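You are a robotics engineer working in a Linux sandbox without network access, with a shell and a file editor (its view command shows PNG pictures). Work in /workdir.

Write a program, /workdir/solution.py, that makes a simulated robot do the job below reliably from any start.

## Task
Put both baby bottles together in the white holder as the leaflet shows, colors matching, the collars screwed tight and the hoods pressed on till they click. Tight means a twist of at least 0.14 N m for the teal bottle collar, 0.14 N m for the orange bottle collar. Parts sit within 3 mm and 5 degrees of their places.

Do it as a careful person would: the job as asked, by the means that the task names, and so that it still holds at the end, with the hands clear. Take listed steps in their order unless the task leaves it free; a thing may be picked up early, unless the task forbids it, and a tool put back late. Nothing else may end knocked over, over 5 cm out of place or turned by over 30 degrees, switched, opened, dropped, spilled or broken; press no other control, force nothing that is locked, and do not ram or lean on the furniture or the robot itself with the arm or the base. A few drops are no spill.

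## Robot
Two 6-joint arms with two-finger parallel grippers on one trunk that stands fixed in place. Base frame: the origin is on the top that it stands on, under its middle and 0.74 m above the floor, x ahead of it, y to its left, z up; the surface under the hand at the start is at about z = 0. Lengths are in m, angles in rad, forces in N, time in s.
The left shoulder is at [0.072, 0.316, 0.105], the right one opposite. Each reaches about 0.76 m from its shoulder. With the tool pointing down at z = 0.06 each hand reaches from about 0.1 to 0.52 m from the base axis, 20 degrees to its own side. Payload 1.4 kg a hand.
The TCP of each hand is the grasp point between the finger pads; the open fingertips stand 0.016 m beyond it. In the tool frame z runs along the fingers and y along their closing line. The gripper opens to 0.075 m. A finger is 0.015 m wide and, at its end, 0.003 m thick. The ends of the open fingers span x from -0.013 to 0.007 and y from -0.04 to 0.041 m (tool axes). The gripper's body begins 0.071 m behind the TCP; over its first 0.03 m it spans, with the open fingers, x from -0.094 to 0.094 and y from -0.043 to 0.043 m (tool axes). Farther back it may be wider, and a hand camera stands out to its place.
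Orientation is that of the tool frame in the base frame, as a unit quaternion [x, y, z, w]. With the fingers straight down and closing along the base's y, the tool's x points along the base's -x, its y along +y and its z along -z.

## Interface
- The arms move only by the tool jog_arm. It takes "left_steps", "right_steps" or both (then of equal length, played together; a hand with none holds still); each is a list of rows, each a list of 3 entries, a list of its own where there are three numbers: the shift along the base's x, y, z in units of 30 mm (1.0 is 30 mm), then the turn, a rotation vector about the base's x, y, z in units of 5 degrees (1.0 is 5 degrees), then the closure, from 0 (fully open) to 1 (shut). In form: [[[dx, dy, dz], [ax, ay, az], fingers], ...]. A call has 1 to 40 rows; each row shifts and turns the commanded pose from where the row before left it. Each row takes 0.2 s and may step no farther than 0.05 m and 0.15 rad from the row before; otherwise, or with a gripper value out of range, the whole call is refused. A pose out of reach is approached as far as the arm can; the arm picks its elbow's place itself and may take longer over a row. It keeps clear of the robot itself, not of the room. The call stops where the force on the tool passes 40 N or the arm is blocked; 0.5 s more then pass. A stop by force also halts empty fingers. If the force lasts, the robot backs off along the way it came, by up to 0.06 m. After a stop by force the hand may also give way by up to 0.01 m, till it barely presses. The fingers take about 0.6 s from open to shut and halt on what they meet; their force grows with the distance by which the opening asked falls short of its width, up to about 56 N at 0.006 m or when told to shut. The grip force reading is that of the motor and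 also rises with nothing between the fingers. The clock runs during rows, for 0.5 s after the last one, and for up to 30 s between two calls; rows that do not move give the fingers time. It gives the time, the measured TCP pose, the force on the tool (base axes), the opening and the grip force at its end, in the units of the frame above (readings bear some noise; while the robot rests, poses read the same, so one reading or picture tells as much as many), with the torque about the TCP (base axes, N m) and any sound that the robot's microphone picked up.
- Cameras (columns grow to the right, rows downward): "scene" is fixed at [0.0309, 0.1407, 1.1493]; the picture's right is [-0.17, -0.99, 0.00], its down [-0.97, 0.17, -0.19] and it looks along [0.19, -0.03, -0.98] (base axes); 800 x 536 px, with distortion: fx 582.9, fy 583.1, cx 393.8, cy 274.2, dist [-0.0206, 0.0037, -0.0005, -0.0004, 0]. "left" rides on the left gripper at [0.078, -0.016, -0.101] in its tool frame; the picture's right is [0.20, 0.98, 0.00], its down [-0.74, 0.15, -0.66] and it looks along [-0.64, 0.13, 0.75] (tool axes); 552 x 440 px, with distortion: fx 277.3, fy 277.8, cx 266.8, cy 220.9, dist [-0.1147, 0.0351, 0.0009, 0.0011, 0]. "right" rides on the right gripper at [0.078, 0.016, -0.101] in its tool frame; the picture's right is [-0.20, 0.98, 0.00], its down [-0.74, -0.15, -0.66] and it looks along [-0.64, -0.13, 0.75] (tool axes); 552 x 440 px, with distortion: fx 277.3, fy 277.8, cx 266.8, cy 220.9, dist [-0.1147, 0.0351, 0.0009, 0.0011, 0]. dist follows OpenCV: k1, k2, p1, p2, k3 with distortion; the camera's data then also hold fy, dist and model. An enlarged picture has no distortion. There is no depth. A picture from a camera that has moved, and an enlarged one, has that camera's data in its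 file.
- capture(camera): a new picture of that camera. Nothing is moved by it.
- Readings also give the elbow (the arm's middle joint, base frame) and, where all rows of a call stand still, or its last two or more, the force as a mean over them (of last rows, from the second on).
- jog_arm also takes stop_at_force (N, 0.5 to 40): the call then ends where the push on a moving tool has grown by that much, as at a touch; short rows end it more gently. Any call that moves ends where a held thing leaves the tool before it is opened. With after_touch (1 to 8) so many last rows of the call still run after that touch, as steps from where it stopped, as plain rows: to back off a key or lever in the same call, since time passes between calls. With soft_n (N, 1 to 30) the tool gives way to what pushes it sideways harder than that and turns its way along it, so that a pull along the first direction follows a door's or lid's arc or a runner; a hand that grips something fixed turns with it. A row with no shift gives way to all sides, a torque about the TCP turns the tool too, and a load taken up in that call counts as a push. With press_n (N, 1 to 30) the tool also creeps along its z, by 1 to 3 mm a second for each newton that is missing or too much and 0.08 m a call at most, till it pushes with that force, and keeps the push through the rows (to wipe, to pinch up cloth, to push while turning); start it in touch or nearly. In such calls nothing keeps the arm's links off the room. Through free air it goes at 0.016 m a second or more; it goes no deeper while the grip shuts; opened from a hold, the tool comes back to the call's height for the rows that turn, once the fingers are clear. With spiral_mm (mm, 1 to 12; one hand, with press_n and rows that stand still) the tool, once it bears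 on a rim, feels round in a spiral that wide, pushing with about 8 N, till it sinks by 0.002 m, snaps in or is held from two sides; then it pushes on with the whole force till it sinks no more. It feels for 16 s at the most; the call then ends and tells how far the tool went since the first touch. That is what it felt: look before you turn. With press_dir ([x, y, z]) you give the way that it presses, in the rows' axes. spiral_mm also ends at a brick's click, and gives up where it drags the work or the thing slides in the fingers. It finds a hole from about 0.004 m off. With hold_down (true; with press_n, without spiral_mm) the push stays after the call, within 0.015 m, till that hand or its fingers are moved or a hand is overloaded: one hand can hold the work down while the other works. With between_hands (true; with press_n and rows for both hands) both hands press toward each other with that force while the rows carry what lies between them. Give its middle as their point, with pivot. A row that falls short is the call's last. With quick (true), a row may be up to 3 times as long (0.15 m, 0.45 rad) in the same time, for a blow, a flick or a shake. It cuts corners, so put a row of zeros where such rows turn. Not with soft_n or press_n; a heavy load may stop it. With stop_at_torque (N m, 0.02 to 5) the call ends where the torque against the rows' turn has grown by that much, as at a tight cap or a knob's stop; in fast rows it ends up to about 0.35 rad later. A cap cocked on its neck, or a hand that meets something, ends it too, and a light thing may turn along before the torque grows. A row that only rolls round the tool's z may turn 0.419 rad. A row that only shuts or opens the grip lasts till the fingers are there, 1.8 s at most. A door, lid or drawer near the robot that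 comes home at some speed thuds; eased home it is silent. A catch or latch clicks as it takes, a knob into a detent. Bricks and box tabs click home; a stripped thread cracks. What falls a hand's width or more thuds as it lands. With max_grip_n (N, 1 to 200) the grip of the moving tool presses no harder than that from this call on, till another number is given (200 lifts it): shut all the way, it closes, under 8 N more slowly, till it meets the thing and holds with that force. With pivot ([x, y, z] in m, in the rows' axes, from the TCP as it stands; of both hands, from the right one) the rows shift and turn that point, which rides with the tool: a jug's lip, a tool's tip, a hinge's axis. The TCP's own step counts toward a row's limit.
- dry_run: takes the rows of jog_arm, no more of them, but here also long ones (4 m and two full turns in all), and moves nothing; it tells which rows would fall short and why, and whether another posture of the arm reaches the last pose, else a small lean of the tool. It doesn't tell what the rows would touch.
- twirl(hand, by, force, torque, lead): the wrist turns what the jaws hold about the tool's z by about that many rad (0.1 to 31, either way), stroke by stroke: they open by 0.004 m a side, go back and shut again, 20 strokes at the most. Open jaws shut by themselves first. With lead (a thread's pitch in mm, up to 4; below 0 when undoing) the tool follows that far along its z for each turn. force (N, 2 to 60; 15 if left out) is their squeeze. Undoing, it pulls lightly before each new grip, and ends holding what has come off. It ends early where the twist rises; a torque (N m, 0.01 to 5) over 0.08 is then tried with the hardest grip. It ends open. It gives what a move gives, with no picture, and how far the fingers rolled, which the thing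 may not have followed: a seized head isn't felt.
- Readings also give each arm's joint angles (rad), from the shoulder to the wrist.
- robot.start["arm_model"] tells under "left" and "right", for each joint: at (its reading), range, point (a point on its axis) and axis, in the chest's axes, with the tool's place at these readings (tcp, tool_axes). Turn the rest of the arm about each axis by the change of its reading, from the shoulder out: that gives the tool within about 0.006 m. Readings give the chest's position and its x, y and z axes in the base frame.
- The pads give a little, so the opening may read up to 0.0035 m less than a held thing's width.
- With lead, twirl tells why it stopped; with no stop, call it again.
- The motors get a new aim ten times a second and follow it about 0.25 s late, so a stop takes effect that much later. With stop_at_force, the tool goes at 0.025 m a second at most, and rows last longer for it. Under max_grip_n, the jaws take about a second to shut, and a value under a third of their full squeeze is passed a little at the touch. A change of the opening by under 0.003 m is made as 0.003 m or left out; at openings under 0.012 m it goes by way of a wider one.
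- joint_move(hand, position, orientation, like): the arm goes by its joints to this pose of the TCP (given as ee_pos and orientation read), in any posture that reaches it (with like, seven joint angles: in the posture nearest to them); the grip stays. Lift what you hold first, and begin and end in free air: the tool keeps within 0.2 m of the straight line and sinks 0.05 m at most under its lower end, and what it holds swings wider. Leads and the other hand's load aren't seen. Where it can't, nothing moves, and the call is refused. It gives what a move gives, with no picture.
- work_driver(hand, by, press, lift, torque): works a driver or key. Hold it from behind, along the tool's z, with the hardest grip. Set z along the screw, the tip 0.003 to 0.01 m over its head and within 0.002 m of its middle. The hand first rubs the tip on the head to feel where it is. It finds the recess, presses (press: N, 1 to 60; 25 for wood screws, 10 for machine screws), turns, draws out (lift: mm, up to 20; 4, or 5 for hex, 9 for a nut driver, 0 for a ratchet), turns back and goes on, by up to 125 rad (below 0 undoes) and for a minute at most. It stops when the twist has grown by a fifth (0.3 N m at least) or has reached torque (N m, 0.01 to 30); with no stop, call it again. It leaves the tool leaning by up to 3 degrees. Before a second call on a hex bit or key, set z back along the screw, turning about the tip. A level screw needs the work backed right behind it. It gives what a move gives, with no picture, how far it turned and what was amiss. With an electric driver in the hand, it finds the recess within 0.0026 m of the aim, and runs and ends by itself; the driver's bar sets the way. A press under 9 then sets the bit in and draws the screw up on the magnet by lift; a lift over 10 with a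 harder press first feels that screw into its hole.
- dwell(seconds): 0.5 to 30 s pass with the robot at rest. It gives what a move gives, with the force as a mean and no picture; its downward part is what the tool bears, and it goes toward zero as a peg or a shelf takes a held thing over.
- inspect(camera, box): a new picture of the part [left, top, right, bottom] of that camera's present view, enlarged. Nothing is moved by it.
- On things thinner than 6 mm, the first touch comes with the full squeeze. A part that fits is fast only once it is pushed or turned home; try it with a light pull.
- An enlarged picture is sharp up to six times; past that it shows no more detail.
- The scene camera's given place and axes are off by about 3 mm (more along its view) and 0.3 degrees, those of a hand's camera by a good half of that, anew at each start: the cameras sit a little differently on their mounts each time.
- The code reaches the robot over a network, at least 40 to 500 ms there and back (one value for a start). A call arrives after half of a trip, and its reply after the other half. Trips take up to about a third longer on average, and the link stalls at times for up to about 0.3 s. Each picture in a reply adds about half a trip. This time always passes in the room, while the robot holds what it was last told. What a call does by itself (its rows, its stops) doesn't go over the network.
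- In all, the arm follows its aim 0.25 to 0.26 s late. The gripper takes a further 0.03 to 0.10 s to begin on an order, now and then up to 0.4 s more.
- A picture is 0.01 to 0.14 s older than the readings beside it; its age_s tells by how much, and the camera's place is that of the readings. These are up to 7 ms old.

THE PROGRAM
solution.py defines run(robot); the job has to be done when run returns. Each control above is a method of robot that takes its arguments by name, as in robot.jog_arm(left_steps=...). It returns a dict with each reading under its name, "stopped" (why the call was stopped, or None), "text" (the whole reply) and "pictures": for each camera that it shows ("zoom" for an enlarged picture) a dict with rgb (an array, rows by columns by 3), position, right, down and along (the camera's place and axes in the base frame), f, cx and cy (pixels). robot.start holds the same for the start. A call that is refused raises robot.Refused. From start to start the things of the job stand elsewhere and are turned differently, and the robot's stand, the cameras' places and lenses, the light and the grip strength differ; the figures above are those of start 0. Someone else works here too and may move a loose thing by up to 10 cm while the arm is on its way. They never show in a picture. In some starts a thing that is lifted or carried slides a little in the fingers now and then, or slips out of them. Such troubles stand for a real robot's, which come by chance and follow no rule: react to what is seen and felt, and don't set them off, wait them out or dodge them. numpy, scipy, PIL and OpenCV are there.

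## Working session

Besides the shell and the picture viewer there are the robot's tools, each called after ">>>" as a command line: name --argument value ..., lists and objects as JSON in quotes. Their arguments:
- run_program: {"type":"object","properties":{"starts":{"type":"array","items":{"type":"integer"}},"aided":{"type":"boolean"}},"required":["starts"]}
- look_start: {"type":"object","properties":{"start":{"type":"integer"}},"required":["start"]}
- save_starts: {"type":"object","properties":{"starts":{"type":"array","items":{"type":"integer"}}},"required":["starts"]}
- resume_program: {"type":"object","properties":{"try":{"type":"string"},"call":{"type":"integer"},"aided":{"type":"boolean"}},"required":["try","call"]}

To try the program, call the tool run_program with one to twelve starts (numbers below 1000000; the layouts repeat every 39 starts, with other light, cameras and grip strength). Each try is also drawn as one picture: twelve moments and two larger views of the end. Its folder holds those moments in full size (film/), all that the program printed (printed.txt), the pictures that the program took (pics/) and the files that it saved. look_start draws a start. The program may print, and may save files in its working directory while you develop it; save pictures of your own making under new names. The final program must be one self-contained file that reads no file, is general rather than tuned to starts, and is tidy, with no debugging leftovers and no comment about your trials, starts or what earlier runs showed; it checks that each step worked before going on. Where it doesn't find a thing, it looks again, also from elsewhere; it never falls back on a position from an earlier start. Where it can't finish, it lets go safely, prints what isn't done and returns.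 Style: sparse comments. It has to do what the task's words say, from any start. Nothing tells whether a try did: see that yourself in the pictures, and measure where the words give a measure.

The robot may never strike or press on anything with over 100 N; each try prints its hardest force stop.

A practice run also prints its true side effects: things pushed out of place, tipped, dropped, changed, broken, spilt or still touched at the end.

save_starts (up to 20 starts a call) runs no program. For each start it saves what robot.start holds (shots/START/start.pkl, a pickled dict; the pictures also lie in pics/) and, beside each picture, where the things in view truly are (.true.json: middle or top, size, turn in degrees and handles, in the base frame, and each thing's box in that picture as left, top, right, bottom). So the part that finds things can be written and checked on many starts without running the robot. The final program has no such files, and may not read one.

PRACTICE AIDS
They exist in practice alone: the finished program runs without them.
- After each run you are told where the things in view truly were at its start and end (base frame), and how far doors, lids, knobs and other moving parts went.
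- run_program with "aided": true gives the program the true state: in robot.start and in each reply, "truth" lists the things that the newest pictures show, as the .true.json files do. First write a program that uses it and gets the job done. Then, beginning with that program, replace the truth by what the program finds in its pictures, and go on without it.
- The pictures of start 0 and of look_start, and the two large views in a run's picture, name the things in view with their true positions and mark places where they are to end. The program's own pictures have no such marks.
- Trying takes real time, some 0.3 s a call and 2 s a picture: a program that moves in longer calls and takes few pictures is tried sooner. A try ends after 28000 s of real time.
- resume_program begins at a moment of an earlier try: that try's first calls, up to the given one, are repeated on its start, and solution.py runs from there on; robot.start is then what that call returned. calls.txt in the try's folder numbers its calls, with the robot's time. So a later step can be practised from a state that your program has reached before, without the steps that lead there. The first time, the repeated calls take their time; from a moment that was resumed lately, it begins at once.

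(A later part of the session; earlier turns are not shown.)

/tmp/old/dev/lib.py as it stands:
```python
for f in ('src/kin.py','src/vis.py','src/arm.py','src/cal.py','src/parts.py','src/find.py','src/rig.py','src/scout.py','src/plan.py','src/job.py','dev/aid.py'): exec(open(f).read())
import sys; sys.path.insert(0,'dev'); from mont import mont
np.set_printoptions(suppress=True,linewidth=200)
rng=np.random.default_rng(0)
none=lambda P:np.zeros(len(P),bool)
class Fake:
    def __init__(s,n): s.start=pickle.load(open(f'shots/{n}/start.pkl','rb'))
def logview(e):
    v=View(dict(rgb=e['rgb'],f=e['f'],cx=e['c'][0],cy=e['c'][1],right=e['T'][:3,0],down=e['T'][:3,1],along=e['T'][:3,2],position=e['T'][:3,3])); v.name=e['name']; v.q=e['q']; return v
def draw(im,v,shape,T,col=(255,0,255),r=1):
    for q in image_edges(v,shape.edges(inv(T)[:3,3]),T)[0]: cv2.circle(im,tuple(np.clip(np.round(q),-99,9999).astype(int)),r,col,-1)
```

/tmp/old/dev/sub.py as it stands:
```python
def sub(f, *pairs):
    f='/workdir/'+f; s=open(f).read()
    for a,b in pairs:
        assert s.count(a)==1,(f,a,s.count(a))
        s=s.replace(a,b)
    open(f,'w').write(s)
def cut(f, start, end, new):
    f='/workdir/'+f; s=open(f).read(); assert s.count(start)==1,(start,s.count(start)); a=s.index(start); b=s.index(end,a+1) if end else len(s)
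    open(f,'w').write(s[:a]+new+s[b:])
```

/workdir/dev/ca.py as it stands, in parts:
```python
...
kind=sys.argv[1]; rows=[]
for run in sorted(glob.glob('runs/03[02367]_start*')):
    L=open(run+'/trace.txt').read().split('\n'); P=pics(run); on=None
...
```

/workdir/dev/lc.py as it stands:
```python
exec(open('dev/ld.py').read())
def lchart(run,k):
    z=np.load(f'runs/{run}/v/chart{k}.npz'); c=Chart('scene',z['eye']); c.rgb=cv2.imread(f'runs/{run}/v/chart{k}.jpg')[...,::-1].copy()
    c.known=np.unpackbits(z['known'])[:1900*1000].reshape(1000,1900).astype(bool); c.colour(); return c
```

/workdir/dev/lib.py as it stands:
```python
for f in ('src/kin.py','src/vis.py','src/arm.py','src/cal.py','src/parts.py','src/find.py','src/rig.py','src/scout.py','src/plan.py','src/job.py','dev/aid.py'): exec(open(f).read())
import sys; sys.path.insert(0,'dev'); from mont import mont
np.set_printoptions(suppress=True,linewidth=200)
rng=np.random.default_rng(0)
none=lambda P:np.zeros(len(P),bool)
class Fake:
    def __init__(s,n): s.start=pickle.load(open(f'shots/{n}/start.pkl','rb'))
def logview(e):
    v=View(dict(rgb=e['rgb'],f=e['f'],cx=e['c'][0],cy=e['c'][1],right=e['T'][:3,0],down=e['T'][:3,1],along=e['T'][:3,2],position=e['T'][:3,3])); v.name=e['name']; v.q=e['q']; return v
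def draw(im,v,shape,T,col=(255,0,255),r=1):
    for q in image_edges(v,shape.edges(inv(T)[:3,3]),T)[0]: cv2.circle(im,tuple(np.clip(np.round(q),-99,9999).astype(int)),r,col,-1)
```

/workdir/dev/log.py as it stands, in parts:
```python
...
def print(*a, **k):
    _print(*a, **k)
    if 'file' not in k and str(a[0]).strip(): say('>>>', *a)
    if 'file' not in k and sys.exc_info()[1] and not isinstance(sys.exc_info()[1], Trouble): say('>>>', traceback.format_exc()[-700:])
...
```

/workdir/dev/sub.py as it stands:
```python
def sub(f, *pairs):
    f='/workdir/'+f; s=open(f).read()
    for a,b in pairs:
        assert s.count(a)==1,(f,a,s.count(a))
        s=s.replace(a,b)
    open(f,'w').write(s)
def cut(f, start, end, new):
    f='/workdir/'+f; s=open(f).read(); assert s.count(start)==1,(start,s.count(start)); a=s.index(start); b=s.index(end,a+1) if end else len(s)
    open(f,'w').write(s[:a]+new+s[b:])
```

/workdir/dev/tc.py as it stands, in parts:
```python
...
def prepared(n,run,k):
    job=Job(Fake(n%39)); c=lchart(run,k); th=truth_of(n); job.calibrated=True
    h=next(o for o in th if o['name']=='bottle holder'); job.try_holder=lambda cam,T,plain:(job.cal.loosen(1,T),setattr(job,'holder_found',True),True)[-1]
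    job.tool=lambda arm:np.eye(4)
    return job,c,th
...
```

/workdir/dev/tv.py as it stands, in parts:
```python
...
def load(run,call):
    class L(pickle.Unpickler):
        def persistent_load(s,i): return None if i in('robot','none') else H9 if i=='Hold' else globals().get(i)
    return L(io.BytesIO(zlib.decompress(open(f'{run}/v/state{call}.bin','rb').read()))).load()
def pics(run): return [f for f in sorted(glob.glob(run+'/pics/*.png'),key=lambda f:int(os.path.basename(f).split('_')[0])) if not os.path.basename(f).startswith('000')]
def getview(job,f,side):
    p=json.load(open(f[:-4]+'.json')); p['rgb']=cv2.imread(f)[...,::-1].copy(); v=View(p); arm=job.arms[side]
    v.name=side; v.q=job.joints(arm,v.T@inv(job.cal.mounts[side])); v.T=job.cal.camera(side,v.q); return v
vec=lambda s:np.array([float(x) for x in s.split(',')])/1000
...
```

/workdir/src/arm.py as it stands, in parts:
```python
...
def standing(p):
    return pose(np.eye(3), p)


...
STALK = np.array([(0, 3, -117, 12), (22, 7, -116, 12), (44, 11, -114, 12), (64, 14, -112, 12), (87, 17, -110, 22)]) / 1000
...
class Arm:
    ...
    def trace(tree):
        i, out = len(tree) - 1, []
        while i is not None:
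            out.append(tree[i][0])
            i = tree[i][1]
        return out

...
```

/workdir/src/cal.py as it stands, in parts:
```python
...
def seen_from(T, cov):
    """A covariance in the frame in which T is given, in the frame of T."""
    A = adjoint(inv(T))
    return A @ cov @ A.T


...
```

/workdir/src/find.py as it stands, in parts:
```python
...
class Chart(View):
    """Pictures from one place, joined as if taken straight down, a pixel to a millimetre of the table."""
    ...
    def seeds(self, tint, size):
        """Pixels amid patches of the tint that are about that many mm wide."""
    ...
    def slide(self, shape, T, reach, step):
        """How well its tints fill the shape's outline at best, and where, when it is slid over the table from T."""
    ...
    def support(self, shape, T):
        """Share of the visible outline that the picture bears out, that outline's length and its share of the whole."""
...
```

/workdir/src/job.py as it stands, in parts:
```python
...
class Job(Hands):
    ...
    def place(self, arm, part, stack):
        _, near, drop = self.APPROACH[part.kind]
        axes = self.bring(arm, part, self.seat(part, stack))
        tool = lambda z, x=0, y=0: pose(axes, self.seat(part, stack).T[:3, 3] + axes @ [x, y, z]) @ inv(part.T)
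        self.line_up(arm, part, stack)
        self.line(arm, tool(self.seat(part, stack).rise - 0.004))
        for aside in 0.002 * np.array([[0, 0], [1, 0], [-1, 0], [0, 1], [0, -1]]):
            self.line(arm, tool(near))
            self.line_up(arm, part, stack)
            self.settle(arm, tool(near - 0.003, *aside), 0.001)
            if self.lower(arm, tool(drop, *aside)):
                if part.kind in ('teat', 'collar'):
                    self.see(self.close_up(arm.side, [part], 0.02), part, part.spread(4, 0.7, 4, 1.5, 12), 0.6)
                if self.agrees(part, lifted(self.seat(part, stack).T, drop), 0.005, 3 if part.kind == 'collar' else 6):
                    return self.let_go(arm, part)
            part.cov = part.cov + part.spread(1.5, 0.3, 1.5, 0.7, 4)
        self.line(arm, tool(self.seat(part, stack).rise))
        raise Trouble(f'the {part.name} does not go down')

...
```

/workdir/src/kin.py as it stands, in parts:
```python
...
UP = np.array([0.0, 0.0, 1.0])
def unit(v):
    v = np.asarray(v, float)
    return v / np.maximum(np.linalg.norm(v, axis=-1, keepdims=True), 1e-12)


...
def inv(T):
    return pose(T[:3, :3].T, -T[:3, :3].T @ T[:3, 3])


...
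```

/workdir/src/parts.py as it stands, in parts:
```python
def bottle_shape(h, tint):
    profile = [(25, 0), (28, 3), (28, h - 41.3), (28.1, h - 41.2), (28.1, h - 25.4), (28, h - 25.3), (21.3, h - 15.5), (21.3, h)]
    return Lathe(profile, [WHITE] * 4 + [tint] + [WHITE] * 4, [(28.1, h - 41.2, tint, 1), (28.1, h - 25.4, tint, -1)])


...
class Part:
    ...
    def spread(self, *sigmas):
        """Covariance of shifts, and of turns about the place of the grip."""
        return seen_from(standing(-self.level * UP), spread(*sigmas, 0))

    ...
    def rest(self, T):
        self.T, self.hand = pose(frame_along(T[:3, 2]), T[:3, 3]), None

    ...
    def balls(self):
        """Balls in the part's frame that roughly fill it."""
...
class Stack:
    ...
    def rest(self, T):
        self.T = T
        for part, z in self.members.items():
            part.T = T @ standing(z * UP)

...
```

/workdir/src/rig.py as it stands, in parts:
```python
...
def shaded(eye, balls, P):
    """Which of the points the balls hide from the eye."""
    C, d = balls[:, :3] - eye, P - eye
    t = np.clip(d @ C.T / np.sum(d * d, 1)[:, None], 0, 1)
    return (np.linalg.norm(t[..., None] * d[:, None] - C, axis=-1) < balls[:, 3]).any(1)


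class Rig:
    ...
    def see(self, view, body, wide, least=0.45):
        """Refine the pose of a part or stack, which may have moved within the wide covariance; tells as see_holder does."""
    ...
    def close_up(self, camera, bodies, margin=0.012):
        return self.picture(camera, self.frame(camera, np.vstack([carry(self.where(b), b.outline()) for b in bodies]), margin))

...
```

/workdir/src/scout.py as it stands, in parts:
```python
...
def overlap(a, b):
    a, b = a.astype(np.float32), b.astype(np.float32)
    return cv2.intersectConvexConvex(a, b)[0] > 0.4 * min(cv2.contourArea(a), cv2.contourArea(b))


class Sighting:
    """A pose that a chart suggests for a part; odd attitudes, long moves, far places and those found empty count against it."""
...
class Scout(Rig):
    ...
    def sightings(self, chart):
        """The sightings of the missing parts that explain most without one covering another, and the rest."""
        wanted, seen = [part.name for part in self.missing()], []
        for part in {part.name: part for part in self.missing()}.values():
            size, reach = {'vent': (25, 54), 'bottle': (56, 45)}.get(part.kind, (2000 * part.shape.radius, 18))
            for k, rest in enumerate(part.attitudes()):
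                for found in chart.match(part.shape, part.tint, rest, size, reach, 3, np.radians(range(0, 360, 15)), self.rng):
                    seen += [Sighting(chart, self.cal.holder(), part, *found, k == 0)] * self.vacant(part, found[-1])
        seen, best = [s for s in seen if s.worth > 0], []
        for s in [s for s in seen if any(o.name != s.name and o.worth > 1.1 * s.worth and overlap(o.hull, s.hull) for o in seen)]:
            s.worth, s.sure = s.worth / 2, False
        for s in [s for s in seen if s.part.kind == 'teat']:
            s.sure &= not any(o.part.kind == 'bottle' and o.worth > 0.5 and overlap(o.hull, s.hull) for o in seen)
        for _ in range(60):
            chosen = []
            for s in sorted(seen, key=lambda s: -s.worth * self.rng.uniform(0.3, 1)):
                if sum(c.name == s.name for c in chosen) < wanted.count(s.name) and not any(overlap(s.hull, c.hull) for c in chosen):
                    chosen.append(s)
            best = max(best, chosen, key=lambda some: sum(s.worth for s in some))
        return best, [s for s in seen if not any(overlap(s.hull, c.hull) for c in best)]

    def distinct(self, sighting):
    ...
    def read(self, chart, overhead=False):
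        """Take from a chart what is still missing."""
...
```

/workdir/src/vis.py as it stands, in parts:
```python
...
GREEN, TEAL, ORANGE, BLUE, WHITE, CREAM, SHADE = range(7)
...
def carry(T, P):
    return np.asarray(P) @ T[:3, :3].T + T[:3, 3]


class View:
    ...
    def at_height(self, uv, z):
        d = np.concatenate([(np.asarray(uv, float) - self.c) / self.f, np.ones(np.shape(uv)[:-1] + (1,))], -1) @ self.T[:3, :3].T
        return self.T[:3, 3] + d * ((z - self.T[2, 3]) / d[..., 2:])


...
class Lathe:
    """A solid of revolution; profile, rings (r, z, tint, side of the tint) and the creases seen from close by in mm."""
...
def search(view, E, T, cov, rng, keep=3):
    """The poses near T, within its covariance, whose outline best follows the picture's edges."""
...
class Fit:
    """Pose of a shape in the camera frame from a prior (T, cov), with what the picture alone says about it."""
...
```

```bash
cd /workdir && cat > /tmp/d.py <<'E'
import sys; sys.argv=['x']
exec(open('dev/tc.py').read())
job,c,th=prepared(129,'038_start129',2)
old=Sighting.__init__
def init(s,chart,holder,part,share,length,seen,T,usual):
    old(s,chart,holder,part,share,length,seen,T,usual)
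    if part.kind in('bottle','teat') and s.middle[1]>0: print(part.name,usual,np.round(s.middle*1000),'share %.2f len %.0f seen %.2f worth %.1f'%(share,length,seen,s.worth),s.sure)
Sighting.__init__=init
oldm=Chart.match
def match(self,shape,tint,rest,size,*a,**k):
    if isinstance(shape,Lathe) and shape.height==0.09 and rest[2,2]>.9:
        print('seeds',np.round(self.at_height(self.seeds(tint,size),.045)[:12,:2]*1000).tolist())
        for x in (160,165,169,173):
            T=standing([x/1000,.186,0]); print(x,self.support(shape,T),self.slide(shape,T,6,3)[0])
        x,y=950-186,950-160
        cv2.imwrite('/tmp/m.png',cv2.resize(np.hstack([255*self.maps[t][y-80:y+60,x-70:x+70] for t in (WHITE,CREAM,ORANGE)]),None,fx=3,fy=3))
    return oldm(self,shape,tint,rest,size,*a,**k)
Chart.match=match
job.read(c,True)
E
OMP_NUM_THREADS=1 python /tmp/d.py
```

```text
seeds [[169.0, 184.0], [650.0, -397.0], [277.0, 519.0], [766.0, -655.0], [519.0, -640.0], [769.0, -547.0], [438.0, 365.0], [515.0, -536.0], [119.0, 434.0], [581.0, -644.0], [650.0, -647.0], [589.0, -536.0]]
160 (np.float64(0.2284953562696119), np.float64(77.87150110743298), np.float64(1.0)) 0.25243952214923004
165 (np.float64(0.40742094892105624), np.float64(78.05371815537629), np.float64(1.0)) 0.2902561814020893
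169 (np.float64(0.3587989080927616), np.float64(77.15700119160888), np.float64(1.0)) 0.3198044739166055
173 (np.float64(0.3807974580058727), np.float64(78.29155219663798), np.float64(1.0)) 0.3866594878614427
short bottle True [181. 184.  57.] share 0.47 len 79 seen 1.00 worth 1.5 False
short bottle True [122. 448.  57.] share 0.28 len 79 seen 1.00 worth 0.0 False
short bottle True [292. 531.  57.] share 0.28 len 128 seen 1.00 worth 0.0 False
short bottle False [312. 543.  27.] share 0.38 len 160 seen 1.00 worth 0.1 False
short bottle False [208. 187.  27.] share 0.37 len 152 seen 1.00 worth 0.1 False
teat True [455. 365.  15.] share 0.95 len 52 seen 1.00 worth 10.2 True
teat True [126. 436.  15.] share 0.86 len 51 seen 1.00 worth 6.3 True
teat True [172. 181.  15.] share 0.82 len 51 seen 1.00 worth 5.3 True
teat False [458. 364.  14.] share 0.87 len 60 seen 1.00 worth 3.2 True
teat False [132. 434.  14.] share 0.70 len 59 seen 1.00 worth 0.9 False
tall bottle True [283. 525. 107.] share 0.75 len 142 seen 1.00 worth 22.7 True
tall bottle True [169. 184. 107.] share 0.41 len 87 seen 1.00 worth 0.5 False
tall bottle True [123. 448. 107.] share 0.26 len 87 seen 1.00 worth 0.0 False
tall bottle False [287. 529.  27.] share 0.39 len 191 seen 1.00 worth 0.3 False[ WARN:0@6.180] global loadsave.cpp:1063 imwrite_ Unsupported depth image for selected encoder is fallbacked to CV_8U.
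```

```bash
cd /workdir && ./pp 038_start130 125 185 140; grep -n "place . teat" runs/038_start130/trace.txt; ./pp 038_start130 345 420 140
```

```text
 126  306  see short bottle v46 r Y  q0.74/1.00 q0.74/1.00 (312,76,40) t0 err(-5,-2,-5) T0
 132  312  lower Y (-0.6,-0.4,-0.9) [ 2.  2. -0.]
 134  316  shut 53.1
 137  319  see short bottle v48 r Y  q0.82/0.90 q0.82/0.90 (312,75,102) t0 err(-3,-1,-5) T0 in(1.3,0.1,2.6) -20
 137  319 place R short bottle orange-stack
 141  324  see short bottle v49 r Y  q0.79/0.90 q0.78/0.90 (250,-154,95) t0 err(-5,-2,-1) T1 in(1.2,0.1,2.4) -20
 142  324  holder v50 r Y  q0.97/0.74 s3 (251,-101) err(-4,-2)
 146  328  see short bottle v51 r Y  q0.77/0.90 q0.75/0.91 (250,-151,84) t0 err(-5,-0,-1) T1 in(1.2,0.0,2.5) -20
 147  328  holder v52 r Y  q0.98/0.71 s2 (251,-100) err(-4,-1)
 152  334  lower Y (-7.2,-6.3,0.9) [-7. -6. 25.]
 155  337  see short bottle v53 r N  q0.52/0.90 q0.56/0.97 (271,-136,84) t6 err(-5,-1,-5) T26 in(1.2,0.0,2.5) -20
 155  337  see short bottle v53 r Y  q0.49/0.84 q0.59/0.97 (271,-136,89) t27 err(-5,-1,-0) T26 in(3.9,-0.1,-3.1) 1
 156  337  holder v54 r N  q0.99/0.85 s63 (251,-100) err(-9,-5)
 156  337 >>> Trouble: the place of the short bottle is not where it was
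 162  348 holder v55 s Y  q1.00/1.00 s10 (253,-98) err(-7,-3)
 163  349 set_aside R short bottle
 169  362  lower Y (0.0,0.4,1.0) [-1.  0.  4.]
 177  375  holder v56 s Y  q1.00/1.00 s1 (254,-98) err(-6,-3)
 178  375  -> 1.30 R 0.35 None w0.056
 178  375 take R short bottle 0.35
 183  384  see short bottle v58 r Y  q0.68/1.00 q0.70/1.00 (299,-450,44) t0 err(-4,0,-1) T0

163: 369  640 place L teat orange-stack
192: 430  713 place R teat teal-stack
 352  610   read chart12 2s h1.00 s0.84 l0.70 others 21 missing: [] guess: []
 354  620  -> 1.31 L 0.70 None w0.033
 354  620 take L teat 0.70
 358  627  see teat v106 l Y  q0.72/1.00 q0.73/1.00 (558,198,18) t0 err(-4,-2,-1) T0
 364  633  lower Y (-0.1,0.2,0.0) [0. 1. 0.]
 366  637  shut 25.9
 369  640  see teat v108 l N  q0.46/0.89 q0.47/0.90 (559,197,69) t0 err(-2,-2,-1) T1 in(-0.4,0.0,7.2) -40
 369  640  see teat v108 l Y  q0.45/0.89 q0.42/0.85 (559,198,68) t0 err(-2,-1,-2) T1 in(0.8,0.2,7.4) -40
 369  640 place L teat orange-stack
 372  650  see teat v109 l Y  q0.80/0.92 q0.81/0.92 (254,-147,144) t0 err(-4,-1,-3) T4 in(2.1,0.3,7.7) -39
 372  650  see orange-stack v109 l Y  q0.73/0.77 q0.78/0.77 (256,-147,50) t0 err(-5,-0,-1) T0
 376  654  see teat v110 l Y  q0.81/0.93 q0.83/0.93 (256,-147,131) t0 err(-4,-0,-3) T3 in(2.4,0.3,7.6) -39
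 376  654  see orange-stack v110 l Y  q0.63/0.67 q0.67/0.67 (257,-147,51) t0 err(-4,0,-0) T0
 379  657  lower Y (1.1,-2.5,4.3) [1. 0. 4.]
 381  658  see teat v111 l Y  q0.72/0.92 q0.72/0.93 (258,-149,124) t1 err(-3,1,-2) T1 in(2.2,0.2,7.1) -39
 384  660  see teat v112 l Y  q0.82/0.93 q0.78/0.94 (255,-144,126) t2 err(-4,0,-2) T2 in(2.4,0.1,6.8) -40
 384  660  see orange-stack v112 l Y  q0.69/0.63 q0.71/0.63 (257,-147,51) t0 err(-4,0,0) T0
 388  664  lower Y (2.5,-3.3,5.0) [ 1. -4.  4.]
 390  666  see teat v113 l Y  q0.70/0.95 q0.72/0.95 (260,-151,124) t0 err(-3,1,-2) T1 in(2.4,-0.0,6.4) -42
 393  668  see teat v114 l Y  q0.81/0.95 q0.83/0.93 (255,-144,129) t2 err(-5,1,-1) T1 in(2.4,-0.1,6.2) -43
 393  668  see orange-stack v114 l Y  q0.76/0.66 q0.76/0.66 (256,-148,51) t0 err(-5,0,-0) T0
 398  673  lower N (1.4,-0.8,6.3) [ 0.  2. -2.]
 401  675  see teat v115 l Y  q0.86/0.93 q0.84/0.93 (255,-147,132) t2 err(-4,1,-2) T1 in(2.4,-0.1,6.3) -45
 401  675  see orange-stack v115 l Y  q0.74/0.70 q0.73/0.70 (257,-148,50) t0 err(-4,0,-1) T0
 405  680  lower Y (0.0,0.3,-0.4) [-2.  4. -1.]
 407  681  see teat v116 l Y  q0.70/0.97 q0.48/0.96 (259,-147,119) t0 err(-3,2,-1) T1 in(2.4,-0.1,5.9) -45
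 409  684 sits L teat orange-stack
 411  686  see orange-stack v117 l None  q0.25/0.27 q0.27/0.27 (257,-148,51) t0 err(-4,0,0) T0
 411  686  see teat v117 l Y  q0.72/1.00 q0.73/1.00 (258,-148,117) t1 err(-4,1,-1) T0
 411  686  -> Y
 411  686  -> 1.31 R 0.52 None w0.033
 411  686 take R teat 0.52
 416  697  see teat v118 r Y  q0.78/1.00 q0.78/1.00 (364,-187,19) t0 err(-5,-1,-0) T0
```

```bash
cd /workdir && ./vw 038_start130 4 400 51 52 53 54; sed -n 146,156p runs/038_start130/calls.txt | cut -c1-260
```

```text
146 328.3 s inspect
147 328.6 s inspect
148 329.7 s jog_arm
149 330.5 s jog_arm
150 331.4 s jog_arm
151 332.9 s jog_arm
152 334.5 s jog_arm
153 336.2 s jog_arm
154 337.4 s dwell
155 337.6 s inspect
156 338.1 s inspect
```

View /tmp/m.png

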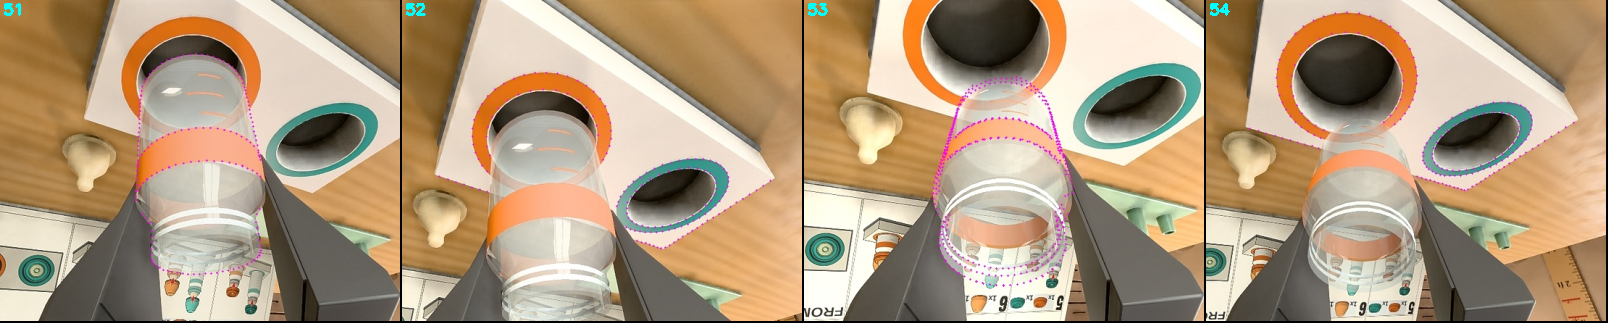

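```bash
cd /workdir && cat > dev/ca3.py <<'E'
exec(open('dev/tv.py').read())
rows=[]
for run in sorted(glob.glob('runs/03[023678]_start*')+glob.glob('runs/04*_start*')):
    L=open(run+'/trace.txt').read().split('\n'); P=pics(run); on=None
    for i,l in enumerate(L):
        if m:=re.search(r'place . (\w+) bottle',l): on=m; n=0
        if 'sits' in l or 'Trouble' in l: on=None
        if on and 'lower' in l:
            a=re.search(r'see \w+ \w+ v(\d+) .* \((.*?)\) t(\d+) err\((.*?)\) T(\d+) in\(.*\) (-?\d+)',L[i-2]); b=re.search(r'holder v(\d+) .* err\((.*?)\)',L[i-1])
            if a and b and n==0:
                eye=np.array(json.load(open(P[int(a[1])-1][:-4]+'.json'))['position']); d=unit((vec(a[2])-eye)*[1,1,0]); e=(np.r_[vec(b[2]),0]-vec(a[4]))*1000
                lag=vec(re.search(r'\((.*?)\)',l)[1])*1000
                bad='False' in l or np.linalg.norm(lag)>5
                rows.append((e@d,np.cross(d,e)[2],bad,on[1]=='tall',int(a[5]),int(a[6]),-e[2],run[5:]))
            n+=1
for c in (0,1):
    R=np.array([r[:7] for r in rows if r[3]==c],float)
    print('tall' if c else 'short',len(R),'true offset along the ray: mean %.2f sd %.2f; across %.2f %.2f; true tilt %.1f zerr %.1f'%(R[:,0].mean(),R[:,0].std(),R[:,1].mean(),R[:,1].std(),R[:,4].mean(),R[:,6].mean()))
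    print('caught:',[(round(float(r[0]),1),round(float(r[1]),1),r[4],r[5],r[7]) for r in rows if r[2] and r[3]==c])
E
python dev/ca3.py
```

```text
short 54 true offset along the ray: mean 0.25 sd 0.82; across -0.14 0.86; true tilt 0.6 zerr -0.6
caught: [(0.2, -1.4, 1, -20, '038_start130')]
tall 54 true offset along the ray: mean -0.82 sd 1.04; across -0.31 0.71; true tilt 0.4 zerr -0.9
caught: [(-2.0, 0.1, 1, -30, '030_start84'), (-2.9, 0.6, 1, -40, '032_start96'), (-2.7, -0.7, 1, -39, '033_start106'), (-2.2, 0.2, 1, -39, '036_start106'), (-1.9, 0.7, 1, -29, '036_start113'), (-2.0, -1.1, 1, -30, '037_start114'), (-1.3, -1.5, 0, -20, '037_start116')]
```

```bash
cd /workdir && cat > dev/ca4.py <<'E'
exec(open('dev/tv.py').read())
def shape(h,tint,r,rb,rf):
    profile = [(rf-3, 0), (rf, 3), (r, h - 41.3), (rb, h - 41.2), (rb, h - 25.4), (r, h - 25.3), (21.3, h - 15.5), (21.3, h)]
    return Lathe(profile, [WHITE] * 4 + [tint] + [WHITE] * 4, [(rb, h - 41.2, tint, 1), (rb, h - 25.4, tint, -1)])
V=[(28,28.1,28),(27.8,27.9,27.8),(28,28.1,27.7),(27.8,28.1,27.8)]
rows=[]
for run in sorted(glob.glob('runs/03[78]_start*')):
    L=open(run+'/trace.txt').read().split('\n'); P=pics(run); on=None; states=sorted(int(f.split('state')[1][:-4]) for f in glob.glob(run+'/v/state*'))
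    for i,l in enumerate(L):
        if m:=re.search(r'place (.) (\w+) bottle',l): on=m; n=0
        if 'sits' in l or 'Trouble' in l: on=None
        if on and 'lower' in l:
            a=re.search(r'see \w+ \w+ v(\d+) .* \((.*?)\) t(\d+) err\((.*?)\) T(\d+) in\(.*\) (-?\d+)',L[i-2]); b=re.search(r'holder v(\d+) .* err\((.*?)\)',L[i-1])
            if a and b and n==0:
                job=load(run,max(s for s in states if s<=int(l.split()[0]))); side={'L':'left','R':'right'}[on[1]]; v=getview(job,P[int(a[1])-1],side)
                h,tint=(140,TEAL) if on[2]=='tall' else (90,ORANGE); T0=standing(vec(a[2])-h/2000*UP); d=unit((vec(a[2])-v.T[:3,3])*[1,1,0])
                hid=lambda P:shaded(v.T[:3,3],np.c_[job.arms[side].balls(v.q)][:-len(STALK)],P); out=[]
                for k in V:
                    f=Fit(v,shape(h,tint,*k),inv(v.T)@T0,seen_from(standing(-(h-33)/1000*UP),spread(2,2,2,2,2,0)),hid,rng); T=v.T@f.T
                    out.append([1000*(T[:3,3]-T0[:3,3])@d,1000*(carry(T,h/2000*UP)-vec(a[2]))@d,1000*(T[2,3]-T0[2,3]),f.quality])
                rows.append((h,out))
            n+=1
for h in (90,140):
    R=np.array([r[1] for r in rows if r[0]==h]); print(h,len(R),'foot, middle, z, q')
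    for k,m,s in zip(V,R.mean(0),R.std(0)): print(k,m.round(2),s.round(2))
E
OMP_NUM_THREADS=1 python dev/ca4.py
```

```text
90 19 foot, middle, z, q
(28, 28.1, 28) [-0.25 -0.36 -0.45  0.74] [1.08 1.07 1.26 0.03]
(27.8, 27.9, 27.8) [-0.6  -0.77 -0.27  0.73] [1.07 1.07 1.26 0.04]
(28, 28.1, 27.7) [-0.7  -0.56 -0.46  0.74] [1.09 1.06 1.22 0.02]
(27.8, 28.1, 27.8) [-0.57 -0.53 -0.43  0.73] [1.11 1.09 1.24 0.03]
140 19 foot, middle, z, q
(28, 28.1, 28) [ 0.73  0.63 -0.64  0.79] [1.22 0.69 0.81 0.06]
(27.8, 27.9, 27.8) [-0.01  0.05 -0.52  0.8 ] [1.15 0.73 0.79 0.06]
(28, 28.1, 27.7) [ 0.07  0.34 -0.72  0.79] [1.25 0.77 0.81 0.06]
(27.8, 28.1, 27.8) [-0.12  0.21 -0.68  0.79] [1.19 0.71 0.83 0.06]
```

```bash
cd /workdir && sed -i "s#glob.glob('runs/03\[02367\]_start\*')#glob.glob('runs/%s_start*'%sys.argv[2])#" dev/ca.py && for k in collar teat hood vent; do python dev/ca.py $k 038; done; python dev/ca.py teat 03[78]
```

```text
teat 19 true offset of the part from the stack along the ray: mean -0.18 sd 0.90; across -0.01 0.76
caught: [(-0.9, -0.3), (0.0, 0.0)]
hood 18 true offset of the part from the stack along the ray: mean -0.25 sd 0.58; across -0.06 0.74
caught: [(-1.5, 1.4)]
vent 18 true offset of the part from the stack along the ray: mean -1.32 sd 1.06; across 0.13 0.89
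caught: []
teat 37 true offset of the part from the stack along the ray: mean -0.05 sd 0.93; across -0.15 0.93
caught: [(-0.5, -0.9), (-0.1, -1.0), (-0.4, 2.0), (0.5, 0.8), (-0.9, -0.3), (0.0, 0.0)]Traceback (most recent call last):
  File "/workdir/dev/ca.py", line 17, in <module>
    print(kind,len(R),'true offset of the part from the stack along the ray: mean %.2f sd %.2f; across %.2f %.2f'%(R[:,0].mean(),R[:,0].std(),R[:,1].mean(),R[:,1].std()))
                                                                                                                   ~^^^^^
IndexError: too many indices for array: array is 1-dimensional, but 2 were indexed
```

```bash
cd /workdir && python - <<'E'
exec(open('dev/sub.py').read())
sub('dev/ca.py',("""        if on and 'lower' in l:
""","""        if on and 'lower' in l:
            if kind=='collar' and 'see teat' in L[i-1]: L[i-2:i]=L[i-3:i-1]
"""))
E
python dev/ca.py collar 038
cat > /tmp/d.py <<'E'
import glob,re,numpy as np
vec=lambda s:np.array([float(x) for x in s.split(',')])
R=[]
for run in sorted(glob.glob('runs/03[678]_start*')):
    L=open(run+'/trace.txt').read().split('\n')
    for i,l in enumerate(L):
        if re.search(r'sits . \w+ vent',l):
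            a=re.search(r'-stack v\d+ . (\w+).* \((.*?)\) t\d+ err\((.*?)\)',L[i+1]); b=re.search(r'vent v\d+ . (\w+).* \((.*?)\) t\d+ err\((.*?)\) T(\d+)',L[i+2])
            if a and b and b[1]=='True':
                ts,tv=vec(a[2])-vec(a[3]),vec(b[2])-vec(b[3]); R.append(np.r_[(tv-ts)[:2],(vec(b[2])-vec(a[2]))[:2],int(b[4])])
R=np.array(R); print(len(R),'true sd',R[:,:2].std(0),'est sd',R[:,2:4].std(0),'corr',np.corrcoef(R[:,:2].ravel(),R[:,2:4].ravel())[0,1],'tilt',np.bincount(R[:,4].astype(int)))
E
python /tmp/d.py
```

```text
collar 18 true offset of the part from the stack along the ray: mean 0.12 sd 0.98; across 0.19 0.91
caught: [(0.9, 1.8)]
52 true sd [0.66031864 0.66255512] est sd [2.02973458 2.05930921] corr 0.12291061999675089 tilt [52]
```

```bash
cd /workdir && python - <<'E'
exec(open('dev/sub.py').read())
sub('src/parts.py',("[(25, 0), (28, 3), (28, h - 41.3), (28.1, h - 41.2), (28.1, h - 25.4), (28, h - 25.3),","[(24.8, 0), (27.8, 3), (27.8, h - 41.3), (28.1, h - 41.2), (28.1, h - 25.4), (27.8, h - 25.3),"))
sub('src/scout.py',("""        return best, [s for s in seen if not any(overlap(s.hull, c.hull) for c in best)]
""","""        rest = [s for s in seen if not any(overlap(s.hull, c.hull) for c in best)]
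        for s in best:
            s.sure &= not any(rival.name == s.name and rival.sure and rival.worth > 0.6 * s.worth for rival in rest)
        return best, rest
"""))
sub('src/job.py',("""                if part.kind in ('teat', 'collar'):
                    self.see(self.close_up(arm.side, [part], 0.02), part, part.spread(4, 0.7, 4, 1.5, 12), 0.6)
""","""                self.see(self.close_up(arm.side, [part], 0.02), part, part.spread(4, 0.7, 4, 1.5, 12), 0.6)
"""))
E
grep -H "slipped out" runs/0[23]*/trace.txt | sed 's#runs/##; s#/trace.txt##' | cut -c1-100; ls -d runs/0[23]*/trace.txt | sed 's/.*start//; s#/.*##' | sort -u | wc -l; for f in $(grep -l "slipped out" runs/0[23]*/trace.txt); do n=$(grep -n "slipped out" $f | head -1 | cut -d: -f1); echo $f $(head -$n $f | grep -c "shut "); done
```

```text
022_start43: 317  564 >>> Trouble: the orange collar slipped out
027_start78: 367  527 >>> Trouble: the teat slipped out
027_start84: 236  420 >>> Trouble: the tall vent slipped out
027_start90: 267  425 >>> Trouble: the teat slipped out
027_start90: 366  536 >>> Trouble: the teat slipped out
027_start90: 653  995 >>> Trouble: the orange hood slipped out
030_start79: 287  429 >>> Trouble: the teat slipped out
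033_start104: 719 1463 >>> Trouble: the teat slipped out
033_start104: 754 1510 >>> Trouble: the teat slipped out
033_start109: 555 1126 >>> Trouble: the teal hood slipped out
033_start111: 236  381 >>> Trouble: the teat slipped out
033_start111: 271  424 >>> Trouble: the teat slipped out
033_start112: 362  680 >>> Trouble: the teat slipped out
033_start112: 398  728 >>> Trouble: the teat slipped out
038_start125: 100  240 >>> Trouble: the short bottle slipped out
038_start129: 407  878 >>> Trouble: the tall bottle slipped out
53
runs/022_start43/trace.txt 8
runs/027_start78/trace.txt 8
runs/027_start84/trace.txt 3
runs/027_start90/trace.txt 6
runs/030_start79/trace.txt 6
runs/033_start104/trace.txt 4
runs/033_start109/trace.txt 8
runs/033_start111/trace.txt 4
runs/033_start112/trace.txt 6
runs/038_start125/trace.txt 1
runs/038_start129/trace.txt 2
```

```bash
cd /workdir && ./mk dev/log.py && OMP_NUM_THREADS=1 timeout 550 python dev/sim.py 11 2>&1 | tail -5; ./tcall 129 111 112 114 123 130
```

```text
11 432 calls 590s cpu 14s Both bottles are together.
111 l0.95 h1.00 s0.88 sbo:MISS?(7,0) sve:MISS?(969,0)?(3,0)
112 l0.84 h1.00 s0.58 sve:MISS?(928,1)?(2,1) oco:MISS?(2,0) tbo:MISS?(163,90)?(895,90)?(894,90)?(162,90)?(3,0) tve:MISS
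114 s0.86 tte:MISS?(128,0)?(358,65)?(11,0)
123 l0.89 h1.00 s0.91
129 l0.99 h1.00 s0.92 sbo:MISS?(842,0)?(856,90)?(794,90)?(22,0)
130 h1.00 s0.83 sve:hid?(874,0) tho:hid
```

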